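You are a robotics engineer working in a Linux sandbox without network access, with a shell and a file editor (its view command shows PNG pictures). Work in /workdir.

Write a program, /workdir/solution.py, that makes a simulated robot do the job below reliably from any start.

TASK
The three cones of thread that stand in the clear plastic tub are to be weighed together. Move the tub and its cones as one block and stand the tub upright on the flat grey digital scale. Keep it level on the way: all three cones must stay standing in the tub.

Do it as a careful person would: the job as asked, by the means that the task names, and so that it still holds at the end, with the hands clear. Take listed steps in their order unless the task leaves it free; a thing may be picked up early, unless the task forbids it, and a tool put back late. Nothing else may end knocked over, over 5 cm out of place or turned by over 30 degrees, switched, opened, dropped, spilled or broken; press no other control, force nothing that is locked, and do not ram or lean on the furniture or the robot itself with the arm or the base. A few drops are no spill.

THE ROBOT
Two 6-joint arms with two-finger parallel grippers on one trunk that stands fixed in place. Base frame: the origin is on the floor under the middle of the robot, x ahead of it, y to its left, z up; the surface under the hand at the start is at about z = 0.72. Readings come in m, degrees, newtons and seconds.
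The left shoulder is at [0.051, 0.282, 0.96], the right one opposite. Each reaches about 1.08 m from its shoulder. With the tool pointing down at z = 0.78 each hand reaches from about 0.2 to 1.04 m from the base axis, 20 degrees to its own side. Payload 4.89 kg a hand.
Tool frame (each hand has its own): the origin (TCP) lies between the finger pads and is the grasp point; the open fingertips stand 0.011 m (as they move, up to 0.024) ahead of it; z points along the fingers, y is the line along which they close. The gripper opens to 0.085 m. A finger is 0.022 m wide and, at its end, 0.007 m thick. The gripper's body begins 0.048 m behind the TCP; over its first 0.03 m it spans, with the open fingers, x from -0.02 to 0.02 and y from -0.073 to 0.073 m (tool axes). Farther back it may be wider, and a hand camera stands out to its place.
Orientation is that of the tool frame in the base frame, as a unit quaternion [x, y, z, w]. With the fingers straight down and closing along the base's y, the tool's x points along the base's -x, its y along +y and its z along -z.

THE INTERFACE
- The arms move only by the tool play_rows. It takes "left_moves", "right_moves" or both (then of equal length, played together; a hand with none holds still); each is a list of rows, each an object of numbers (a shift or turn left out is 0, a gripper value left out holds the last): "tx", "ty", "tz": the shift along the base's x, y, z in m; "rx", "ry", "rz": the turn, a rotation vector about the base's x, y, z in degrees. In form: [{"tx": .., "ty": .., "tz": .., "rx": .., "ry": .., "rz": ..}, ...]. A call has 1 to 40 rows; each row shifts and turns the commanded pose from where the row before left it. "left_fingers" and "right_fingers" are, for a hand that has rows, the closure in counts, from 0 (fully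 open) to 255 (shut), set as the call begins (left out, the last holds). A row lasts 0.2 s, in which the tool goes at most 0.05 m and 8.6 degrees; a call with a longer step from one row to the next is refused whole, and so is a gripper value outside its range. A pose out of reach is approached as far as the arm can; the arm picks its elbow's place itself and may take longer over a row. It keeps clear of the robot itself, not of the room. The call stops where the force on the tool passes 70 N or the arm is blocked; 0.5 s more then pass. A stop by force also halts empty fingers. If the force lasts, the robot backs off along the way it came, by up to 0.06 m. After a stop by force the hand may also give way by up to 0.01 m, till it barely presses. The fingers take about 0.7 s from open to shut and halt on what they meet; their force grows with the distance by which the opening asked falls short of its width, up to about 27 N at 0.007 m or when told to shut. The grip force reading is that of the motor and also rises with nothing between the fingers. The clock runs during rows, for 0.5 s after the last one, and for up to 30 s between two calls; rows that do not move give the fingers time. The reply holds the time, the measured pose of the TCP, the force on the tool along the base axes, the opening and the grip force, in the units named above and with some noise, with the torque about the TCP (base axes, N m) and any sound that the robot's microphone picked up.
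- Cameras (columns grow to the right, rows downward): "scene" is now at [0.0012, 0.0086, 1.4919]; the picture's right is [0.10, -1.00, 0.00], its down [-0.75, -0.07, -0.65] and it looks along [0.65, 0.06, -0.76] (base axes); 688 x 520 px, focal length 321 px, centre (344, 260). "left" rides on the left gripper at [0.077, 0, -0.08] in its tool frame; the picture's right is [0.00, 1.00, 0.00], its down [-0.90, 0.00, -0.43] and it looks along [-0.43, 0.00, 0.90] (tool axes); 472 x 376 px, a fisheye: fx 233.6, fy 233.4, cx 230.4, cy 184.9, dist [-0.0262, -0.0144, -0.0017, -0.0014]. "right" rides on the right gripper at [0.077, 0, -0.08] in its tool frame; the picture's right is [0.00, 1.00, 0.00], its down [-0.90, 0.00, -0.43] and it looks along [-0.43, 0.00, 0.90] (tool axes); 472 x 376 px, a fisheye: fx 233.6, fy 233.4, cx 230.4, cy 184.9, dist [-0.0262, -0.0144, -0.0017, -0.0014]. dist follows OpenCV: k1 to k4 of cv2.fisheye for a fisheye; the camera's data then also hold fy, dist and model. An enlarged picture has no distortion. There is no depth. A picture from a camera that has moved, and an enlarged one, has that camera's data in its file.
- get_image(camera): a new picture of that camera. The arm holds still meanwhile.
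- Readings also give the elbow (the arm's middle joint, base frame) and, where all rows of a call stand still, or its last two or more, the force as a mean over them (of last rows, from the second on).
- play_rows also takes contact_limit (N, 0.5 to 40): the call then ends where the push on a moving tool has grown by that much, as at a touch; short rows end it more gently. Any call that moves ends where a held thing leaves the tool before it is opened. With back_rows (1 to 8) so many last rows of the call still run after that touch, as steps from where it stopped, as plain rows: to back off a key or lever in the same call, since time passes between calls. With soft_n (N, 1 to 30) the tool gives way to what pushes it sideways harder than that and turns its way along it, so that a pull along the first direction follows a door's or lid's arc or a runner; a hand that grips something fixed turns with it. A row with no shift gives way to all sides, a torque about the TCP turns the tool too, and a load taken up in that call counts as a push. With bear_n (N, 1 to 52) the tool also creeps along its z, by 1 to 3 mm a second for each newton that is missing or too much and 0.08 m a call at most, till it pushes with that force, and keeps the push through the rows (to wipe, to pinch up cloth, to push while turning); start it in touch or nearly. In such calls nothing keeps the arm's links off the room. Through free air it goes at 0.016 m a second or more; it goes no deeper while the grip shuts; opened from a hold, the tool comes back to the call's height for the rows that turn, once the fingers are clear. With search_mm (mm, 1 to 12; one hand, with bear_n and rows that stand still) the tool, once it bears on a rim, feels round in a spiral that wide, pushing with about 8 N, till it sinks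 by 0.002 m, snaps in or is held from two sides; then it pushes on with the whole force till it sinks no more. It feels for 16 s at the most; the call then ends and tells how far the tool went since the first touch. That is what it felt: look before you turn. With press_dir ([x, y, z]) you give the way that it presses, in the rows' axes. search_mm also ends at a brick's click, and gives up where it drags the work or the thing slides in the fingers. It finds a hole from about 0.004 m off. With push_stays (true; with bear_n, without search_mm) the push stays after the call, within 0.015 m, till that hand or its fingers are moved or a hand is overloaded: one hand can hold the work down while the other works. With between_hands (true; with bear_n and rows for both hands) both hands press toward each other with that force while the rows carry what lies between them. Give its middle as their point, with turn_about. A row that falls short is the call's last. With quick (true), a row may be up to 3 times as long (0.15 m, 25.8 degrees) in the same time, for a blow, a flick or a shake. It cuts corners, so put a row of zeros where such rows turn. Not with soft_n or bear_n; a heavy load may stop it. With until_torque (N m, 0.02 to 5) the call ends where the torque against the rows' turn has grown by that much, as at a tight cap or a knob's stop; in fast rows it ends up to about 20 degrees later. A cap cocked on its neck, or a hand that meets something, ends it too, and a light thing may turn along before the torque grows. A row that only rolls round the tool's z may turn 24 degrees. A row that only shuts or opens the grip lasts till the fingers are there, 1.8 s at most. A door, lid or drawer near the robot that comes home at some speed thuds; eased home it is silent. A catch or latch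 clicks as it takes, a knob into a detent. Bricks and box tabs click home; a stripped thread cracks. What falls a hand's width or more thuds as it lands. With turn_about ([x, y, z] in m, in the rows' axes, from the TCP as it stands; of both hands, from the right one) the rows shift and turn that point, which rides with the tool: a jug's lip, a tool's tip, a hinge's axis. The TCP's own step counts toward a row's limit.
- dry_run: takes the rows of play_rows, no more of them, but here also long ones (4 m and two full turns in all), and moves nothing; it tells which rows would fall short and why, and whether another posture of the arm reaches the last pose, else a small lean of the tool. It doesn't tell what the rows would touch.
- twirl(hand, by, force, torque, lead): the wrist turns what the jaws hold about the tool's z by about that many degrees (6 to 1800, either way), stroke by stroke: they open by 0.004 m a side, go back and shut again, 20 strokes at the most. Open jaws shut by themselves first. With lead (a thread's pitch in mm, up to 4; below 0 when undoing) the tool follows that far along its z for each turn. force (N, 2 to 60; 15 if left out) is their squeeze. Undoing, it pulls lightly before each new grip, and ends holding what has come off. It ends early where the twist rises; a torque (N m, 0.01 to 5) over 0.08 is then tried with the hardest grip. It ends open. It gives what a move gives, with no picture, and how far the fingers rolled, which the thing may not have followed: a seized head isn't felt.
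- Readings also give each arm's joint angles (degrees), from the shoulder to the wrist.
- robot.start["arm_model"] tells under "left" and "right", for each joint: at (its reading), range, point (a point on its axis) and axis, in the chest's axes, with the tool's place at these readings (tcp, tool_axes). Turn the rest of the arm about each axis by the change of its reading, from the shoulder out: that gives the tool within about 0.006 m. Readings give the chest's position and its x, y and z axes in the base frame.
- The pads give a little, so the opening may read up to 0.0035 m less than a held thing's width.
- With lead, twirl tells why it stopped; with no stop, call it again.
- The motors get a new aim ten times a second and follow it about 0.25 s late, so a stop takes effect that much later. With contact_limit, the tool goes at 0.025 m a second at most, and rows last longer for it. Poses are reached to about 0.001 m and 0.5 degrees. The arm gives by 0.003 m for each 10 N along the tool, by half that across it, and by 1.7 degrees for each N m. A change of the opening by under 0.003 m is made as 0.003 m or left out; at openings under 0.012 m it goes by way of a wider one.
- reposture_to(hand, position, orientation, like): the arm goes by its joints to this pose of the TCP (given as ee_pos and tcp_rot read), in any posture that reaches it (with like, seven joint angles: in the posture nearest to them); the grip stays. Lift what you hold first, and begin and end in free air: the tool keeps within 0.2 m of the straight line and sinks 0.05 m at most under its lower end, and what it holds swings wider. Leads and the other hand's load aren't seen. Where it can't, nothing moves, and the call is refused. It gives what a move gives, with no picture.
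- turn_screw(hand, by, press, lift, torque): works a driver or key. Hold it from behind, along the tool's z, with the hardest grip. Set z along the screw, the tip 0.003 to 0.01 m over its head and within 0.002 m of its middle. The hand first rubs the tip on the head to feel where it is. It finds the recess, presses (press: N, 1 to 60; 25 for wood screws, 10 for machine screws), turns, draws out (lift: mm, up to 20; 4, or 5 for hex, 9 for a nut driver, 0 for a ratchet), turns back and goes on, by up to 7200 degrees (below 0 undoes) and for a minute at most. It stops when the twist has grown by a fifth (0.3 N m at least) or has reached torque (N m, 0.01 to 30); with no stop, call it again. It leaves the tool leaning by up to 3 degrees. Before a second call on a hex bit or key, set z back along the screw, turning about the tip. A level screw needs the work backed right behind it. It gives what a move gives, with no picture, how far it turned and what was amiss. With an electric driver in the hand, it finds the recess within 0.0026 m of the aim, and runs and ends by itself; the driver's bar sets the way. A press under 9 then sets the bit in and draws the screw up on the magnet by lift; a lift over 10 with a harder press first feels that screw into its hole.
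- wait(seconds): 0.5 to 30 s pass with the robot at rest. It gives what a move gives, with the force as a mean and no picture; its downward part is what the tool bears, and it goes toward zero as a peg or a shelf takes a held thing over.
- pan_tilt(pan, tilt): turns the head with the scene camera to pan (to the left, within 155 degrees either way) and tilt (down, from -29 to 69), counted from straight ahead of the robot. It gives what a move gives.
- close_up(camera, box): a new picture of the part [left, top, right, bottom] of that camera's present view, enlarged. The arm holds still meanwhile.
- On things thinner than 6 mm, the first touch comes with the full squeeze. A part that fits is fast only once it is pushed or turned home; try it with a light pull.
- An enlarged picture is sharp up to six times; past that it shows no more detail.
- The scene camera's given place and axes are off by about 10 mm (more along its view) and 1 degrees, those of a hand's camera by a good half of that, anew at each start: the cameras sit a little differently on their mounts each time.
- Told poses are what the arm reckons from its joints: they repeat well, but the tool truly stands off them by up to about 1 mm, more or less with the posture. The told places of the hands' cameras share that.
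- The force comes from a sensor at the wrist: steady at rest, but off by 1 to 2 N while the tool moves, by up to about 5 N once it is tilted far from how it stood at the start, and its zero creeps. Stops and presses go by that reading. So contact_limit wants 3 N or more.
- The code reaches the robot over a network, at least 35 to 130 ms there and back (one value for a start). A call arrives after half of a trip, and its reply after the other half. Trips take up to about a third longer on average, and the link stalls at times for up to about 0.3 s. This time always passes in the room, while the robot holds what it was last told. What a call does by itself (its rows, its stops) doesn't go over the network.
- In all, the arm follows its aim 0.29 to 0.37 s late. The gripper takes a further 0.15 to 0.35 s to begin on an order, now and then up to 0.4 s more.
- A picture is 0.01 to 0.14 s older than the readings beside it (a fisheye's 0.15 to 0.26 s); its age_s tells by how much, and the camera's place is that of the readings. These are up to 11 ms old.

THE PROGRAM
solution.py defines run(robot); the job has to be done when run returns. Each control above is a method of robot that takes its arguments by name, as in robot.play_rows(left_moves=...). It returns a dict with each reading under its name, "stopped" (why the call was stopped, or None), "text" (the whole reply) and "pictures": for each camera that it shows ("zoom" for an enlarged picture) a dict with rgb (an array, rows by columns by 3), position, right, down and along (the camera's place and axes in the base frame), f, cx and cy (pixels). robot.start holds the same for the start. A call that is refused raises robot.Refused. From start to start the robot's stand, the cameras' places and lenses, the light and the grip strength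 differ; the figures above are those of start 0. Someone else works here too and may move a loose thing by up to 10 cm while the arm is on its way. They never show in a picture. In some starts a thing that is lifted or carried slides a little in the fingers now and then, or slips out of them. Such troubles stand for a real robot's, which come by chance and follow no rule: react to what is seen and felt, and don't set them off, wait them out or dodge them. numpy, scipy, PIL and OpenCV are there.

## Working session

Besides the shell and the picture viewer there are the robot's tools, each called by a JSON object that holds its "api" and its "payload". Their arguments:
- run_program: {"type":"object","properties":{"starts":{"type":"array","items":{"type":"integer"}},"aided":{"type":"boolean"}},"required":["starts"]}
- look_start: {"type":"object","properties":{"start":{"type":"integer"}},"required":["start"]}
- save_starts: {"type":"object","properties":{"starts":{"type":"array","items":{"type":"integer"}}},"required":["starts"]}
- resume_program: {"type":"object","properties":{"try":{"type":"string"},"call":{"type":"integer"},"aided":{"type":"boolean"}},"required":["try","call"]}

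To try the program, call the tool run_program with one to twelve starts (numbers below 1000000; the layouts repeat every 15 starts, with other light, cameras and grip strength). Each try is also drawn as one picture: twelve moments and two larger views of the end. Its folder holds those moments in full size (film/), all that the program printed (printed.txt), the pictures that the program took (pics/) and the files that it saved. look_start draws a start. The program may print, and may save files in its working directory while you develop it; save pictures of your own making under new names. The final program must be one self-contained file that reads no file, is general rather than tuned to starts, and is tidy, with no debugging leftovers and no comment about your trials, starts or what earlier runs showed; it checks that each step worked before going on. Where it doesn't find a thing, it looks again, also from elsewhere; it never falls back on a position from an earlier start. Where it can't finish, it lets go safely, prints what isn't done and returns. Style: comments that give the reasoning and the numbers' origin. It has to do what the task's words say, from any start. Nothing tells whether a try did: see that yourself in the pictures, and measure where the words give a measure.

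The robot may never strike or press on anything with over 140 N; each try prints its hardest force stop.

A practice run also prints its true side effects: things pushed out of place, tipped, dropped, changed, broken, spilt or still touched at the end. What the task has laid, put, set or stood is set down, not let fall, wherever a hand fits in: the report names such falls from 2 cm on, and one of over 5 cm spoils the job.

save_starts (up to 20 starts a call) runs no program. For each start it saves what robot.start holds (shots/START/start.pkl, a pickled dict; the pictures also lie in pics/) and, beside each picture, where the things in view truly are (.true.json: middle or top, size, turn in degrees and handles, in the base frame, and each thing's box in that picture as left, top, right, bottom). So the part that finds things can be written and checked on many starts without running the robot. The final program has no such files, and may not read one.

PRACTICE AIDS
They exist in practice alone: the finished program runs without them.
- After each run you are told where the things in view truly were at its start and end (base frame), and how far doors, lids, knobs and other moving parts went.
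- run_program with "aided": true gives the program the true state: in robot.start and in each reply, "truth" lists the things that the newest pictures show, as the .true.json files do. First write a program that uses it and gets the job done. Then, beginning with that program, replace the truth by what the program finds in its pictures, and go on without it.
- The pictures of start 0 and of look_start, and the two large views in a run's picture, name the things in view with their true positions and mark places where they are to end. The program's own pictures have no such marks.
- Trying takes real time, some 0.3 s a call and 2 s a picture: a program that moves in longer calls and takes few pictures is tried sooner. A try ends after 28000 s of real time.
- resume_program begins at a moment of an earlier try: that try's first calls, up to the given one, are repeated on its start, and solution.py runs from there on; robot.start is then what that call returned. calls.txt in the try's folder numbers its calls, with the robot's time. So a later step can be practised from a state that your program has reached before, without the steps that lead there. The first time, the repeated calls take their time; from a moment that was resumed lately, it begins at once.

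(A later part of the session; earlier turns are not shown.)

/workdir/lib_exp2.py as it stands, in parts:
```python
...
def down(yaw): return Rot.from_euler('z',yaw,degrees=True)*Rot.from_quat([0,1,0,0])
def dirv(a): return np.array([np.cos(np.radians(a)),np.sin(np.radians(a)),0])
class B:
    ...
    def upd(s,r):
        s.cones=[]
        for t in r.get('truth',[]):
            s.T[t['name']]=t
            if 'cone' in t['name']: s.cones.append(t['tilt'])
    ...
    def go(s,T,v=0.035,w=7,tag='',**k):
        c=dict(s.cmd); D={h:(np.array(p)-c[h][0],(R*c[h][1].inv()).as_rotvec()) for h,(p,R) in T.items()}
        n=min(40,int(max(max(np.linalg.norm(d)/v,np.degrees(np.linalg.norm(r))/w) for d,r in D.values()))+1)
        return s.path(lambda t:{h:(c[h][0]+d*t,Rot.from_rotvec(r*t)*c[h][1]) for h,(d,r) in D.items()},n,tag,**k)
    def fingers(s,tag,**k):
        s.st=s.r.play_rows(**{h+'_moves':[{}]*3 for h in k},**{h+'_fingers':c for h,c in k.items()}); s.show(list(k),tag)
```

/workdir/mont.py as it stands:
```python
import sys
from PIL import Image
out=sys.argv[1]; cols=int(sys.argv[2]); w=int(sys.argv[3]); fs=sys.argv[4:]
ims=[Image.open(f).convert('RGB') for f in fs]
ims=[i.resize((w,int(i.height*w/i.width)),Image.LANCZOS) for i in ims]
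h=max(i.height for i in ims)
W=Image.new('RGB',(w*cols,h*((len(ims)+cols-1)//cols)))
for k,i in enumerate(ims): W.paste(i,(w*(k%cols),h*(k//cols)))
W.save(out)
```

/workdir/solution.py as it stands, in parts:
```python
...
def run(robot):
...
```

View /tmp/a.png

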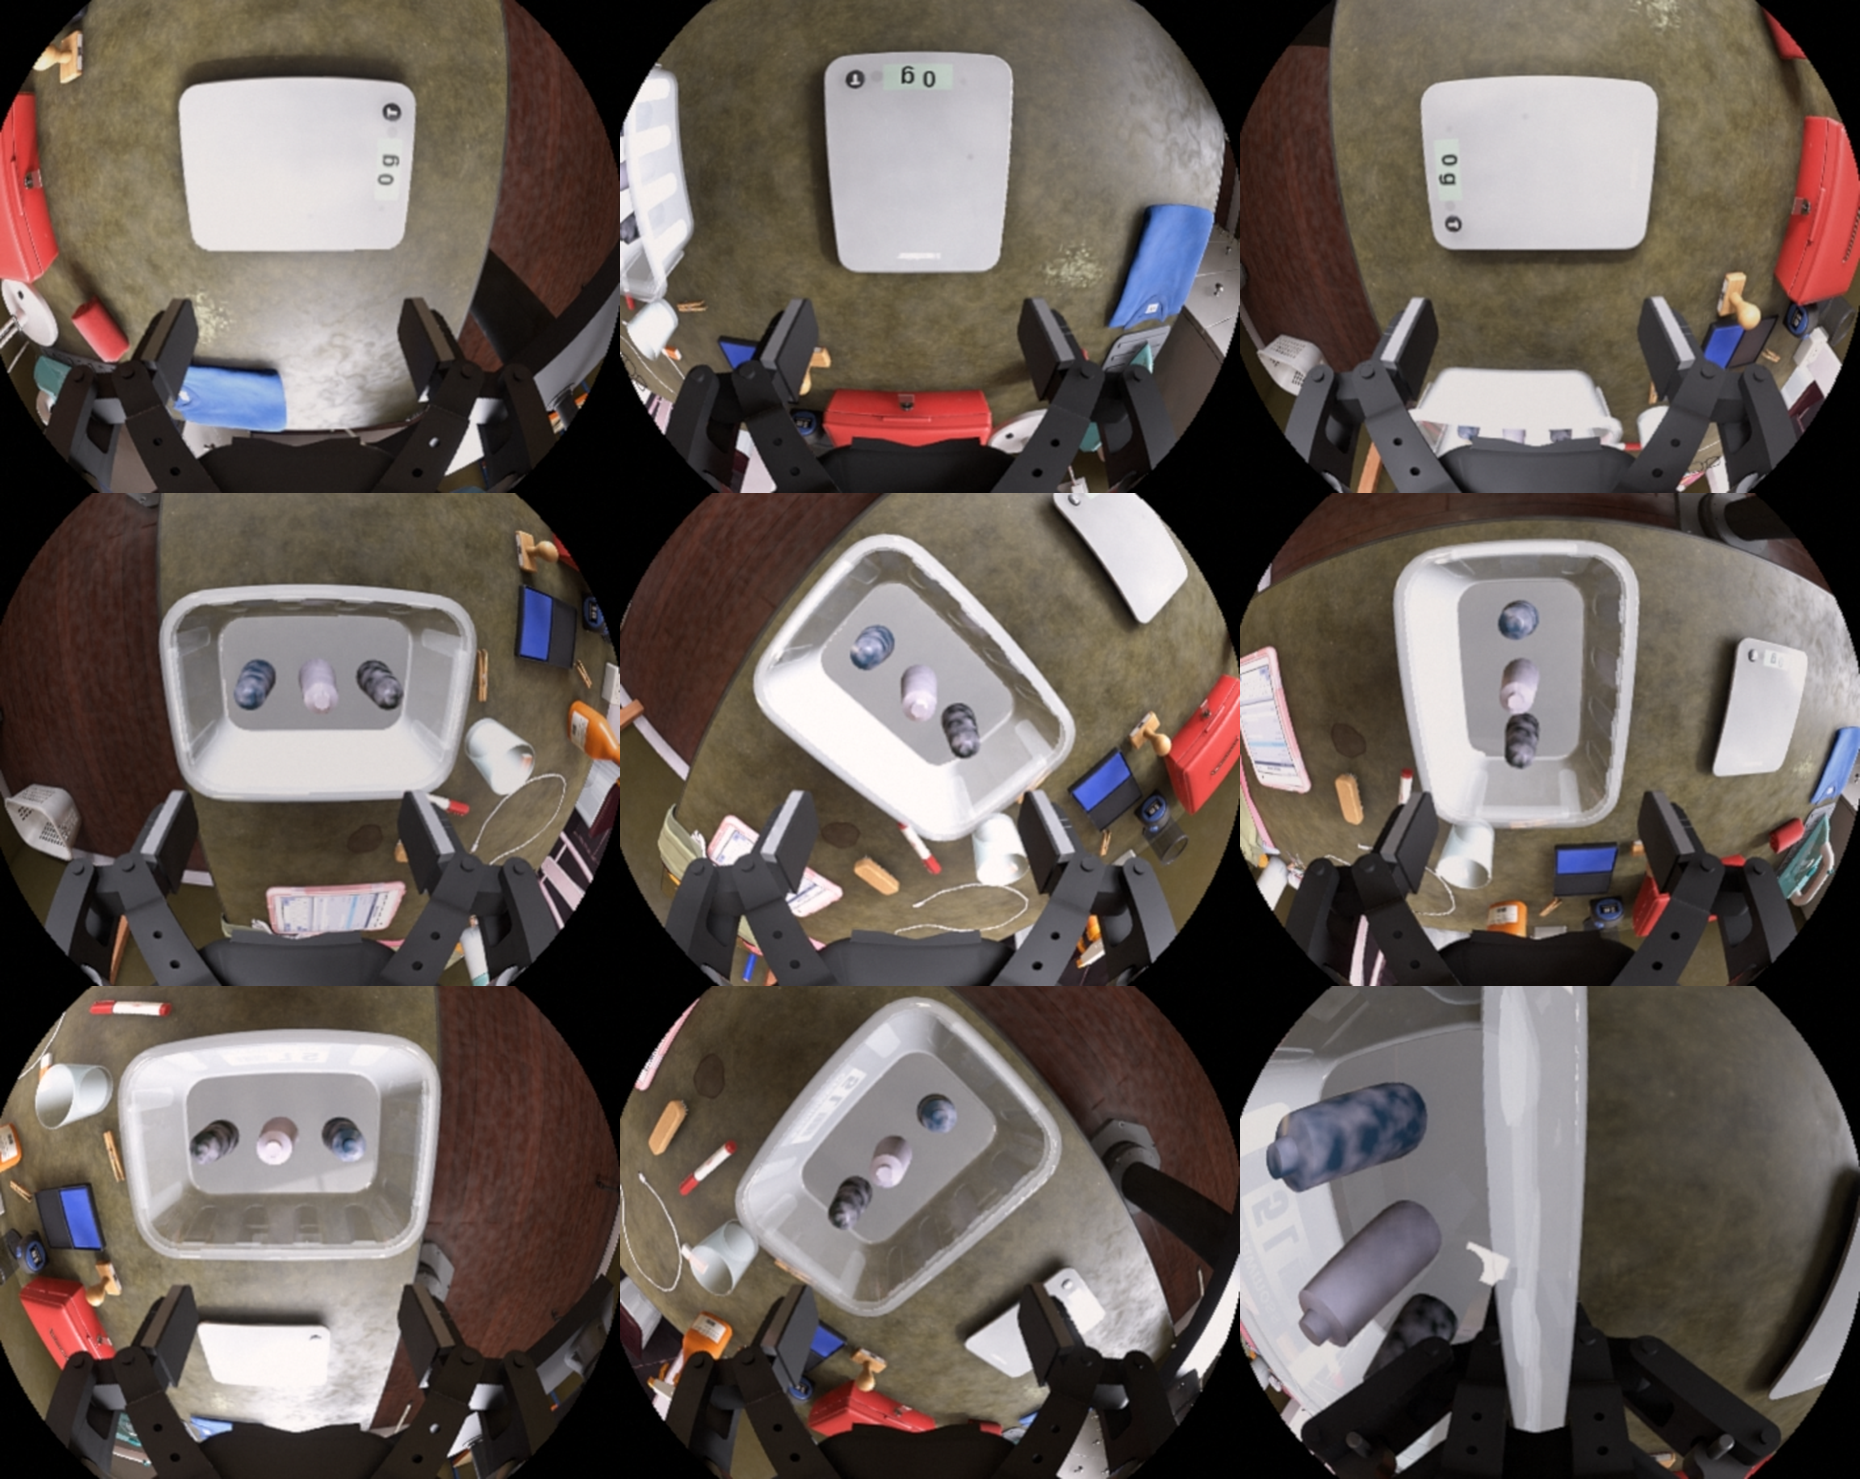

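View /workdir/start0/pics/000_scene.png

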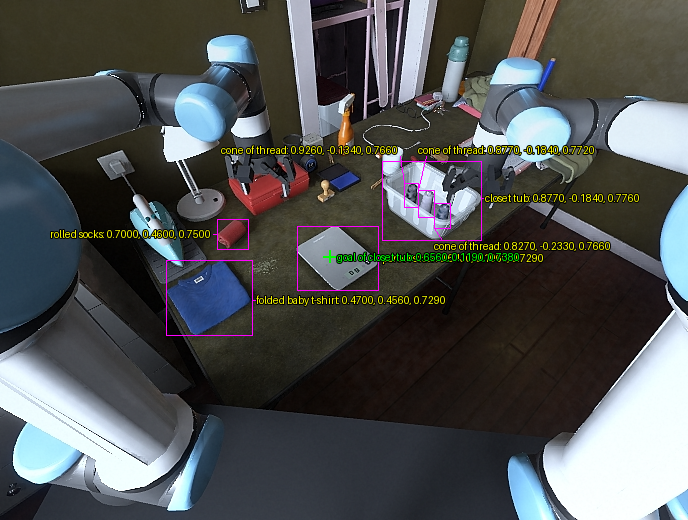

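```bash
cd /workdir && ls runs/007_start5/pics/*.png | xargs -n1 basename | tr '\n' ' '; cat runs/007_start5/printed.txt | cut -c1-200; python - <<'E'
import glob,subprocess
fs=[]
for s in (1,5,7,9):
    f=sorted(glob.glob(f'runs/007_start{s}/pics/0*_right.png'))[1:]
    fs+= [f[0],f[1],f[2],f[4],f[6]]
subprocess.run(['python','mont.py','/tmp/a.png','5','400']+fs)
E
```

```text
000_left.png 000_right.png 000_scene.png 003_right.png 006_right.png 009_right.png 012_right.png 014_right.png 017_right.png 019_right.png 022_right.png 026_right.png park l 1.9 None [0.4203, 0.3597, 1.0494] [0.0, -0.3, -0.3] [0.07, 0.01, -0.02] 0.0852 0.1
hover r 4.8 None [0.8373, -0.0737, 0.8882] [0.0, -0.3, 0.1] [0.06, -0.02, 0.02] 0.0524 0.0
     hover tub [0.912, -0.148, 0.776] 45.0 tilt 0 [0.72, 0.832] pan [0.692, 0.154, 0.738] -45.0 cones [0, 0, 0]
descend r 9.5 None [0.8495, -0.0854, 0.79] [-0.2, 0.0, -0.2] [0.0, -0.04, 0.01] 0.0524 0.1
     down tub [0.912, -0.148, 0.776] 45.0 tilt 0 [0.72, 0.832] pan [0.692, 0.154, 0.738] -45.0 cones [0, 0, 0]
shut r 11.5 None [0.8496, -0.0855, 0.7899] [0.7, -0.7, 0.0] [-0.13, -0.07, -0.04] 0.012 30.0
lift r 13.9 None [0.8499, -0.0857, 0.8251] [0.4, -0.3, -3.2] [0.06, -0.11, -0.06] 0.014 28.6
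     lift tub [0.912, -0.149, 0.783] 45.0 tilt 5 [0.717, 0.849] pan [0.692, 0.154, 0.738] -45.0 cones [5, 5, 5]
carry r 17.2 None [0.7747, -0.0392, 0.8249] [0.2, 0.0, -5.3] [0.21, 0.46, 0.0] 0.0144 29.3
     carry tub [0.857, -0.073, 0.783] 67.0 tilt 6 [0.717, 0.85] pan [0.692, 0.154, 0.738] -45.0 cones [6, 6, 6]
carry r 20.3 None [0.7141, 0.0015, 0.8251] [1.9, -2.6, -4.1] [0.09, 0.43, -0.15] 0.0144 29.5
     carry tub [0.804, 0.0, 0.785] 89.0 tilt 5 [0.719, 0.851] pan [0.672, 0.17, 0.738] -42.0 cones [5, 5, 5]
carry r 23.5 None [0.6661, 0.0437, 0.8255] [3.3, -2.3, -3.4] [-0.08, 0.26, -0.32] 0.0144 29.6
     carry tub [0.751, 0.075, 0.785] 111.0 tilt 5 [0.716, 0.854] pan [0.597, 0.225, 0.738] -46.0 cones [5, 5, 5]
carry r 26.6 None [0.6302, 0.0904, 0.8262] [3.6, -2.9, -1.4] [0.02, 0.05, -0.44] 0.014 29.6
     carry tub [0.698, 0.151, 0.787] 133.0 tilt 5 [0.715, 0.859] pan [0.531, 0.273, 0.738] -46.0 cones [5, 5, 5]
lower r 28.8 None [0.6304, 0.0912, 0.81] [2.0, -4.2, 2.9] [0.58, 0.02, -0.17] 0.0136 29.6
     low tub [0.698, 0.156, 0.778] 134.0 tilt 1 [0.719, 0.838] pan [0.527, 0.277, 0.738] -45.0 cones [1, 1, 1]
open r 31.3 None [0.6302, 0.0913, 0.8093] [0.0, -0.3, -1.0] [0.07, 0.01, 0.02] 0.0512 0.1
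out r 34.5 None [0.6177, 0.0794, 0.9053] [-0.2, -0.4, 0.4] [0.06, -0.02, 0.0] 0.0516 0.1
     end tub [0.658, 0.113, 0.776] 132.0 tilt 0 [0.72, 0.832] pan [0.526, 0.277, 0.738] -45.0 cones [0, 0, 0]
```

View /tmp/a.png

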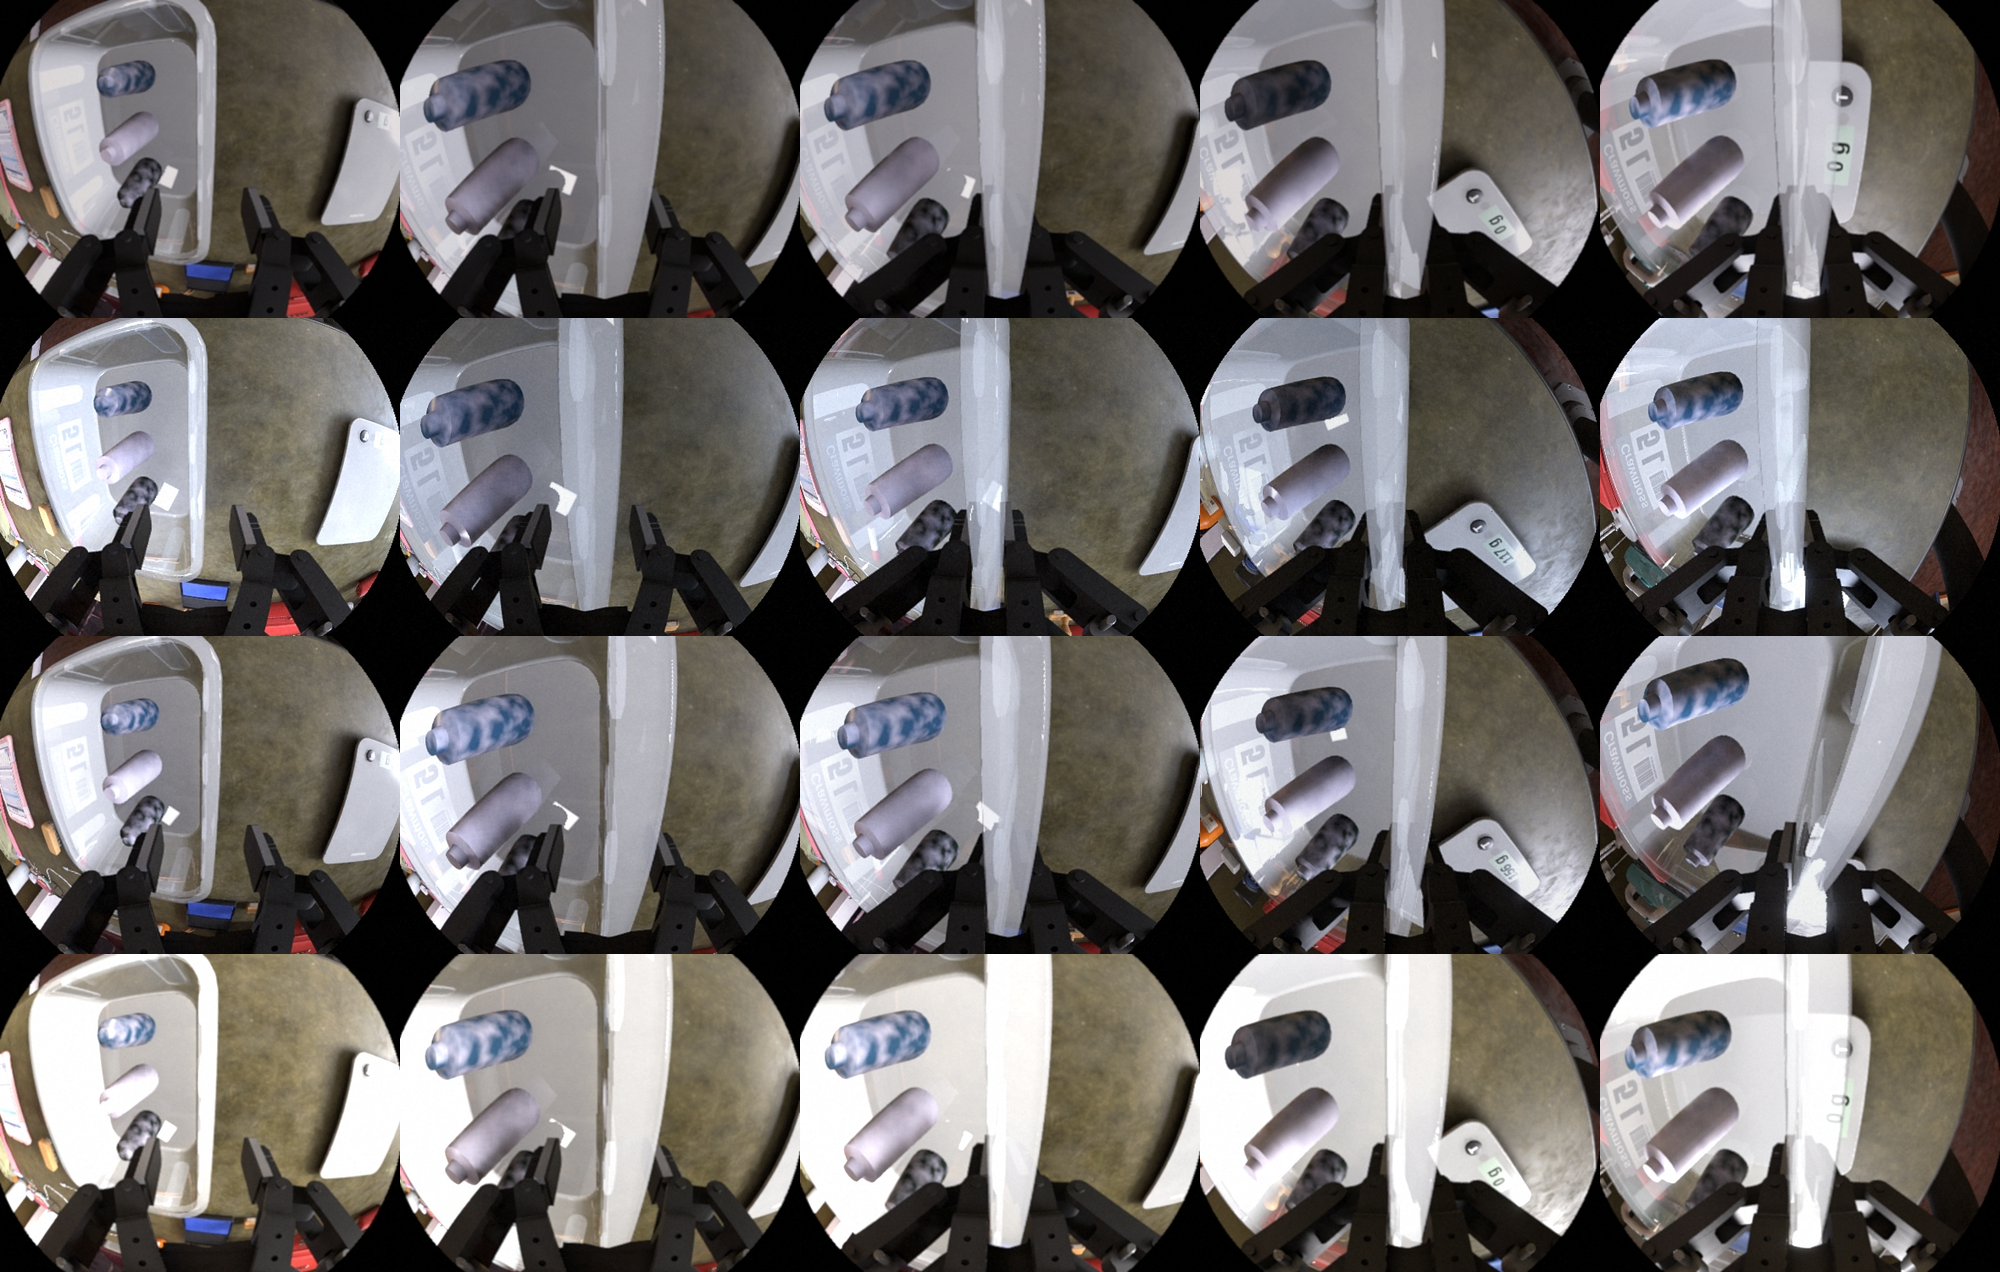

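```bash
cd /workdir && cp lib_exp2.py solution.py && cat >> solution.py <<'E'
import builtins,json
LOG=open('log.txt','w')
def print(*a): builtins.print(*a,file=LOG,flush=True)
def grip(c,yaw,z,lean=10):
    u,v=dirv(yaw),dirv(yaw+90)
    return np.r_[c[:2],z]+v*0.090, Rot.from_rotvec(-u*np.radians(lean))*down(yaw)
def view(at,yaw,h):
    R=down(yaw); return (np.r_[at[:2],h]+dirv(yaw)*(0.077-(h+0.08-0.73)*0.2),R)
TR={}
def pj(p,X):
    d=np.array(X)-np.array(p['position']); z=d@p['along']
    return p['cx']+p['f']*(d@p['right'])/z, p['cy']+p['f']*(d@p['down'])/z
def run(robot):
    b=B(robot)
    c,yaw=np.array(b.T['closet tub']['centre']),45
    s=np.array(b.T['parcel scale']['centre']); pan=np.array(b.T['parcel scale pan']['top'])
    u,v=dirv(45),dirv(135)
    log=[]
    def rec(tag,r):
        log.append(dict(tag=tag,time=r.get('time_s'),truth=[t for t in r['truth'] if 'tub' in t['name'] or 'cone' in t['name'] or 'scale' in t['name']],st={k:b.st[k] for k in b.st if k.startswith('right_')},cmd=[list(b.cmd['right'][0]),list(b.cmd['right'][1].as_quat())]))
        json.dump(log,open('rec.json','w'))
    def zoom(tag,at):
        x,y=pj(robot.start['pictures']['scene'],at)
        r=robot.close_up(camera='scene',box=[int(x-86),int(y-65),int(x+86),int(y+65)]); rec(tag,r); b.upd(r)
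    def pic(tag,cam): r=robot.get_image(camera=cam); rec(tag,r); b.upd(r)
    def allv(tag):
        pic(tag,'right'); zoom(tag,b.T['closet tub']['centre']); pic(tag,'left'); t=b.T['closet tub']
        print('   ',tag,t['centre'],t['yaw'],t['tilt'],t['foot_top_z'],b.T['parcel scale pan']['top'],b.cones)
    RL=Rot.from_rotvec(-u*np.radians(28))*down(-45)
    b.go({'left':(np.r_[(pan+0.27*v-0.08*u)[:2],1.0],RL),'right':([0.55,-0.4,1.05],down(0))},tag='park')
    pic('first','scene'); zoom('scale',s); allv('first')
    for y in (135,45,-45):
        b.go({'right':view(s,y,0.93)},tag='view'); pic('scaleview','right')
    for y in (-45,45):
        b.go({'right':view(c-[0.03,0,0],y,1.0)},tag='view'); pic('tubview','right')
    g,R=grip(c,yaw,0.792); z=R.apply([0,0,1])
    b.go({'right':(g-z*0.10,R)},tag='hover',right_fingers=100); pic('hover','right')
    b.go({'right':(g,R)},v=0.01,tag='descend',contact_limit=5)
    b.go({'right':(g+z*0.02,R)},v=0.001,tag='touch',contact_limit=3)
    b.fingers('shut',right=255); allv('shut')
    zz=b.cmd['right'][0][2]
    stage=pan-0.245*v
    def at(t,h,c2=None):
        cc=c+(stage-c)*t if c2 is None else c2
        return grip(cc,45+90*t,zz+h,12)
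    b.go({'right':at(0,0.013)},v=0.004,tag='lift'); allv('lift')
    ex=lambda: 0.04 if b.st['right_opening']>0.0135 else 0.0
    for t in (1/3,2/3,1):
        b.go({'right':at(t,0.013+ex())},v=0.012,w=3,tag='carry'); allv('carry')
    b.go({'right':at(1,0.032+ex())},v=0.005,tag='rise'); allv('rise')
    for d in (0.17,0.08,0):
        b.go({'right':at(1,0.032+ex(),pan-d*v)},v=0.012,w=3,tag='enter'); allv('enter')
    p,R=grip(pan,135,zz+0.010,10); z=R.apply([0,0,1])
    b.go({'right':(p,R)},v=0.003,tag='down',contact_limit=8); allv('down')
    b.fingers('loosen',right=190)
    p=b.cmd['right'][0]; R=b.cmd['right'][1]
    b.go({'right':(p+z*0.04,R)},v=0.002,tag='seat',contact_limit=3); allv('seat')
    b.fingers('open',right=100)
    p=b.cmd['right'][0]
    b.go({'right':(p-z*0.10,R)},v=0.008,tag='out',contact_limit=4); allv('out')
    b.go({'right':view(pan,135,1.02)},tag='view'); allv('end')
E
```

```text
(no output)
```

{"api": "run_program", "payload": {"starts": [1,3,5,7,9,11], "aided": true}}

```text
start 1: the program ran to its end; ended at 68 s after 74 calls; force stops 0; side effects: none; picture: runs/009_start1/film.png
truly, at the start (base frame, m): closet tub middle [0.948, -0.113, 0.776], turned 45.0 degrees; parcel scale pan top [0.727, 0.19, 0.738], turned -45.0 degrees; parcel scale middle [0.714, 0.177, 0.729], turned -45.0 degrees; folded baby t-shirt middle [0.541, 0.527, 0.729], turned -44.0 degrees; rolled socks middle [0.771, 0.53, 0.75], turned -25.0 degrees; parcel scale tare button middle [0.692, 0.077, 0.739], slid to -0.0 (shut 0.0, open 0.002); cone of thread middle [0.898, -0.163, 0.766], turned -45.0 degrees; cash box key middle [0.962, 0.399, 0.752], turned to 90.0 degrees (shut 0.0, open 90.0); cone of thread middle [0.948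, -0.113, 0.772], turned -45.0 degrees
truly, at the end (base frame, m): closet tub middle [0.948, -0.113, 0.776], turned 45.0 degrees; parcel scale pan top [0.727, 0.188, 0.738], turned -44.0 degrees; parcel scale middle [0.715, 0.175, 0.729], turned -44.0 degrees; parcel scale tare button middle [0.695, 0.075, 0.739], slid to -0.0 (shut 0.0, open 0.002); folded baby t-shirt middle [0.541, 0.527, 0.729], turned -44.0 degrees; rubber stamp middle [1.011, 0.247, 0.759], turned -40.0 degrees; cash box key middle [0.962, 0.399, 0.752], turned to 90.0 degrees (shut 0.0, open 90.0); rolled socks middle [0.771, 0.53, 0.75], turned -25.0 degrees
truly, parts that move: parcel scale tare button slides from 0 (shut) to 2 (open) mm: -0 at the start, -0 to -0 on the way, -0 at the end; cash box key turns from 0 (shut) to 90 (open) degrees: 90 at the start, 90 to 90 on the way, 90 at the end; cash box lid turns from 0 (shut) to 105 (open) degrees: -0 at the start, -0 to -0 on the way, -0 at the end; ink pad lid turns from 0 (shut) to 180 (open) degrees: 180 at the start, 180 to 180 on the way, 180 at the end

start 3: the program ran to its end; ended at 69 s after 74 calls; force stops 0; side effects: none; picture: runs/009_start3/film.png
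truly, at the start (base frame, m): closet tub middle [0.877, -0.184, 0.776], turned 45.0 degrees; parcel scale pan top [0.656, 0.119, 0.738], turned -45.0 degrees; parcel scale middle [0.643, 0.106, 0.729], turned -45.0 degrees; parcel scale tare button middle [0.622, 0.006, 0.739], slid to -0.0 (shut 0.0, open 0.002); cash box key middle [0.891, 0.329, 0.752], turned to 90.0 degrees (shut 0.0, open 90.0); rolled socks middle [0.7, 0.46, 0.75], turned -25.0 degrees; rubber stamp middle [0.94, 0.177, 0.759], turned -40.0 degrees; cone of thread middle [0.827, -0.233, 0.766], turned -45.0 degrees; cash box lid middle [0.953, 0.387, 0.796], turned to -0.0 degrees (shut 0.0, open 105.0); cone of thread middle [0.877, -0.184, 0.772], turned -45.0 degrees; folded baby t-shirt middle [0.47, 0.456, 0.729], turned -44.0 degrees; cash box middle [0.955, 0.389, 0.746], turned -45.0 degrees; battery desk lamp middle [0.785, 0.559, 0.948], turned -45.0 degrees; ink pad middle [1.035, 0.116, 0.728], turned -45.0 degrees
truly, at the end (base frame, m): closet tub middle [0.655, 0.121, 0.794], turned 135.0 degrees; parcel scale pan top [0.656, 0.119, 0.738], turned -45.0 degrees; cone of thread middle [0.655, 0.121, 0.79], turned 45.0 degrees; cone of thread middle [0.606, 0.171, 0.784], turned 45.0 degrees; cone of thread middle [0.705, 0.072, 0.784], turned 45.0 degrees; parcel scale middle [0.643, 0.106, 0.729], turned -45.0 degrees; parcel scale tare button middle [0.622, 0.006, 0.739], slid to -0.0 (shut 0.0, open 0.002); folded baby t-shirt middle [0.47, 0.456, 0.729], turned -44.0 degrees; rubber stamp middle [0.94, 0.177, 0.759], turned -40.0 degrees; cash box key middle [0.891, 0.329, 0.752], turned to 90.0 degrees (shut 0.0, open 90.0); rolled socks middle [0.7, 0.46, 0.75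], turned -25.0 degrees
truly, parts that move: parcel scale tare button slides from 0 (shut) to 2 (open) mm: -0 at the start, -0 to -0 on the way, -0 at the end; cash box key turns from 0 (shut) to 90 (open) degrees: 90 at the start, 90 to 90 on the way, 90 at the end; cash box lid turns from 0 (shut) to 105 (open) degrees: -0 at the start, -0 to -0 on the way, -0 at the end; ink pad lid turns from 0 (shut) to 180 (open) degrees: 180 at the start, 180 to 180 on the way, 180 at the end

start 5: the program ran to its end; ended at 64 s after 74 calls; force stops 0; side effects: none; picture: runs/009_start5/film.png
truly, at the start (base frame, m): closet tub middle [0.912, -0.148, 0.776], turned 45.0 degrees; parcel scale pan top [0.692, 0.154, 0.738], turned -45.0 degrees; parcel scale middle [0.679, 0.141, 0.729], turned -45.0 degrees; cone of thread middle [0.863, -0.198, 0.766], turned -45.0 degrees; parcel scale tare button middle [0.657, 0.042, 0.739], slid to -0.0 (shut 0.0, open 0.002); rolled socks middle [0.735, 0.495, 0.75], turned -25.0 degrees; folded baby t-shirt middle [0.506, 0.491, 0.729], turned -44.0 degrees; cone of thread middle [0.912, -0.148, 0.772], turned -45.0 degrees; cash box key middle [0.926, 0.364, 0.752], turned to 90.0 degrees (shut 0.0, open 90.0)
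truly, at the end (base frame, m): closet tub middle [0.692, 0.155, 0.794], turned 135.0 degrees; parcel scale pan top [0.692, 0.154, 0.738], turned -45.0 degrees; cone of thread middle [0.691, 0.155, 0.79], turned 45.0 degrees; cone of thread middle [0.642, 0.204, 0.784], turned 45.0 degrees; cone of thread middle [0.741, 0.105, 0.784], turned 45.0 degrees; parcel scale middle [0.679, 0.141, 0.729], turned -45.0 degrees; parcel scale tare button middle [0.657, 0.042, 0.739], slid to -0.0 (shut 0.0, open 0.002); folded baby t-shirt middle [0.506, 0.491, 0.729], turned -44.0 degrees; rubber stamp middle [0.976, 0.212, 0.759], turned -40.0 degrees; cash box key middle [0.926, 0.364, 0.752], turned to 90.0 degrees (shut 0.0, open 90.0); rolled socks middle [0.735, 0.495, 0.75], turned -25.0 degrees
truly, parts that move: parcel scale tare button slides from 0 (shut) to 2 (open) mm: -0 at the start, -0 to -0 on the way, -0 at the end; cash box key turns from 0 (shut) to 90 (open) degrees: 90 at the start, 90 to 90 on the way, 90 at the end; cash box lid turns from 0 (shut) to 105 (open) degrees: -0 at the start, -0 to -0 on the way, -0 at the end; ink pad lid turns from 0 (shut) to 180 (open) degrees: 180 at the start, 180 to 180 on the way, 180 at the end

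start 7: the program ran to its end; ended at 67 s after 74 calls; force stops 0; side effects: none; picture: runs/009_start7/film.png
truly, at the start (base frame, m): closet tub middle [0.948, -0.113, 0.776], turned 45.0 degrees; parcel scale pan top [0.727, 0.19, 0.738], turned -45.0 degrees; cone of thread middle [0.898, -0.163, 0.766], turned -45.0 degrees; parcel scale middle [0.714, 0.177, 0.729], turned -45.0 degrees; rolled socks middle [0.771, 0.53, 0.75], turned -25.0 degrees; cone of thread middle [0.948, -0.113, 0.772], turned -45.0 degrees; folded baby t-shirt middle [0.541, 0.527, 0.729], turned -44.0 degrees; parcel scale tare button middle [0.692, 0.077, 0.739], slid to -0.0 (shut 0.0, open 0.002); cash box key middle [0.962, 0.399, 0.752], turned to 90.0 degrees (shut 0.0, open 90.0); cone of thread middle [0.997, -0.064, 0.766], turned -45.0 degrees; cash box lid middle [1.024, 0.458, 0.796], turned to -0.0 degrees (shut 0.0, open 105.0); rubber stamp middle [1.011, 0.247, 0.759], turned -40.0 degrees; battery desk lamp middle [0.856, 0.63, 0.948], turned -45.0 degrees
truly, at the end (base frame, m): closet tub middle [0.948, -0.113, 0.776], turned 45.0 degrees; parcel scale pan top [0.727, 0.189, 0.738], turned -45.0 degrees; parcel scale middle [0.714, 0.176, 0.729], turned -45.0 degrees; parcel scale tare button middle [0.693, 0.077, 0.739], slid to -0.0 (shut 0.0, open 0.002); folded baby t-shirt middle [0.541, 0.527, 0.729], turned -44.0 degrees; rubber stamp middle [1.011, 0.247, 0.759], turned -40.0 degrees; cash box key middle [0.962, 0.399, 0.752], turned to 90.0 degrees (shut 0.0, open 90.0); rolled socks middle [0.771, 0.53, 0.75], turned -25.0 degrees
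truly, parts that move: parcel scale tare button slides from 0 (shut) to 2 (open) mm: -0 at the start, -0 to -0 on the way, -0 at the end; cash box key turns from 0 (shut) to 90 (open) degrees: 90 at the start, 90 to 90 on the way, 90 at the end; cash box lid turns from 0 (shut) to 105 (open) degrees: -0 at the start, -0 to -0 on the way, -0 at the end; ink pad lid turns from 0 (shut) to 180 (open) degrees: 180 at the start, 180 to 180 on the way, 180 at the end

start 9: the program ran to its end; ended at 66 s after 74 calls; force stops 0; side effects: none; picture: runs/009_start9/film.png
truly, at the start (base frame, m): closet tub middle [0.877, -0.184, 0.776], turned 45.0 degrees; parcel scale pan top [0.656, 0.119, 0.738], turned -45.0 degrees; parcel scale middle [0.643, 0.106, 0.729], turned -45.0 degrees; parcel scale tare button middle [0.622, 0.006, 0.739], slid to -0.0 (shut 0.0, open 0.002); cone of thread middle [0.827, -0.233, 0.766], turned -45.0 degrees; cone of thread middle [0.877, -0.184, 0.772], turned -45.0 degrees; folded baby t-shirt middle [0.47, 0.456, 0.729], turned -44.0 degrees; rolled socks middle [0.7, 0.46, 0.75], turned -25.0 degrees; cone of thread middle [0.926, -0.134, 0.766], turned -45.0 degrees
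truly, at the end (base frame, m): closet tub middle [0.655, 0.123, 0.794], turned 136.0 degrees; parcel scale pan top [0.656, 0.119, 0.738], turned -45.0 degrees; cone of thread middle [0.655, 0.123, 0.79], turned 46.0 degrees; cone of thread middle [0.705, 0.074, 0.784], turned 46.0 degrees; cone of thread middle [0.605, 0.172, 0.784], turned 46.0 degrees; parcel scale middle [0.643, 0.106, 0.729], turned -45.0 degrees; parcel scale tare button middle [0.622, 0.006, 0.739], slid to -0.0 (shut 0.0, open 0.002); folded baby t-shirt middle [0.47, 0.456, 0.729], turned -44.0 degrees; rubber stamp middle [0.94, 0.177, 0.759], turned -40.0 degrees; cash box key middle [0.891, 0.329, 0.752], turned to 90.0 degrees (shut 0.0, open 90.0); rolled socks middle [0.7, 0.46, 0.75], turned -25.0 degrees
truly, parts that move: parcel scale tare button slides from 0 (shut) to 2 (open) mm: -0 at the start, -0 to -0 on the way, -0 at the end; cash box key turns from 0 (shut) to 90 (open) degrees: 90 at the start, 90 to 90 on the way, 90 at the end; cash box lid turns from 0 (shut) to 105 (open) degrees: -0 at the start, -0 to -0 on the way, -0 at the end; ink pad lid turns from 0 (shut) to 180 (open) degrees: 180 at the start, 180 to 180 on the way, 180 at the end

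start 11: the program ran to its end; ended at 64 s after 74 calls; force stops 0; side effects: none; picture: runs/009_start11/film.png
truly, at the start (base frame, m): closet tub middle [0.912, -0.148, 0.776], turned 45.0 degrees; parcel scale pan top [0.692, 0.154, 0.738], turned -45.0 degrees; rolled socks middle [0.735, 0.495, 0.75], turned -25.0 degrees; parcel scale middle [0.679, 0.141, 0.729], turned -45.0 degrees; cash box key middle [0.926, 0.364, 0.752], turned to 90.0 degrees (shut 0.0, open 90.0); cash box lid middle [0.988, 0.422, 0.796], turned to -0.0 degrees (shut 0.0, open 105.0); folded baby t-shirt middle [0.506, 0.491, 0.729], turned -44.0 degrees; parcel scale tare button middle [0.657, 0.042, 0.739], slid to -0.0 (shut 0.0, open 0.002); cone of thread middle [0.863, -0.198, 0.766], turned -45.0 degrees; rubber stamp middle [0.976, 0.212, 0.759], turned -40.0 degrees; battery desk lamp middle [0.821, 0.594, 0.948], turned -45.0 degrees; cash box middle [0.99, 0.424, 0.746], turned -45.0 degrees; cone of thread middle [0.912, -0.148, 0.772], turned -45.0 degrees; battery desk lamp switch middle [0.905, 0.612, 0.742], slid to -0.0 (shut 0.0, open 0.002); iron heat dial middle [0.7, 0.714, 0.81], turned to 0.0 degrees (shut 0.0, open 270.0)
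truly, at the end (base frame, m): closet tub middle [0.692, 0.154, 0.794], turned 135.0 degrees; parcel scale pan top [0.683, 0.162, 0.738], turned -42.0 degrees; cone of thread middle [0.692, 0.155, 0.79], turned 45.0 degrees; cone of thread middle [0.643, 0.204, 0.784], turned 45.0 degrees; cone of thread middle [0.742, 0.105, 0.784], turned 45.0 degrees; parcel scale middle [0.671, 0.148, 0.729], turned -42.0 degrees; parcel scale tare button middle [0.655, 0.048, 0.739], slid to -0.0 (shut 0.0, open 0.002); folded baby t-shirt middle [0.506, 0.491, 0.729], turned -44.0 degrees; rubber stamp middle [0.976, 0.212, 0.759], turned -40.0 degrees; cash box key middle [0.926, 0.364, 0.752], turned to 90.0 degrees (shut 0.0, open 90.0); rolled socks middle [0.735, 0.495, 0.75], turned -25.0 degrees
truly, parts that move: cash box key turns from 0 (shut) to 90 (open) degrees: 90 at the start, 90 to 90 on the way, 90 at the end; cash box lid turns from 0 (shut) to 105 (open) degrees: -0 at the start, -0 to -0 on the way, -0 at the end; parcel scale tare button slides from 0 (shut) to 2 (open) mm: -0 at the start, -0 to -0 on the way, -0 at the end; battery desk lamp switch slides from 0 (shut) to 2 (open) mm: -0 at the start, -0 to -0 on the way, -0 at the end; iron heat dial turns from 0 (shut) to 270 (open) degrees: 0 at the start, 0 to 0 on the way, 0 at the end; ink pad lid turns from 0 (shut) to 180 (open) degrees: 180 at the start, 180 to 180 on the way, 180 at the end
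```

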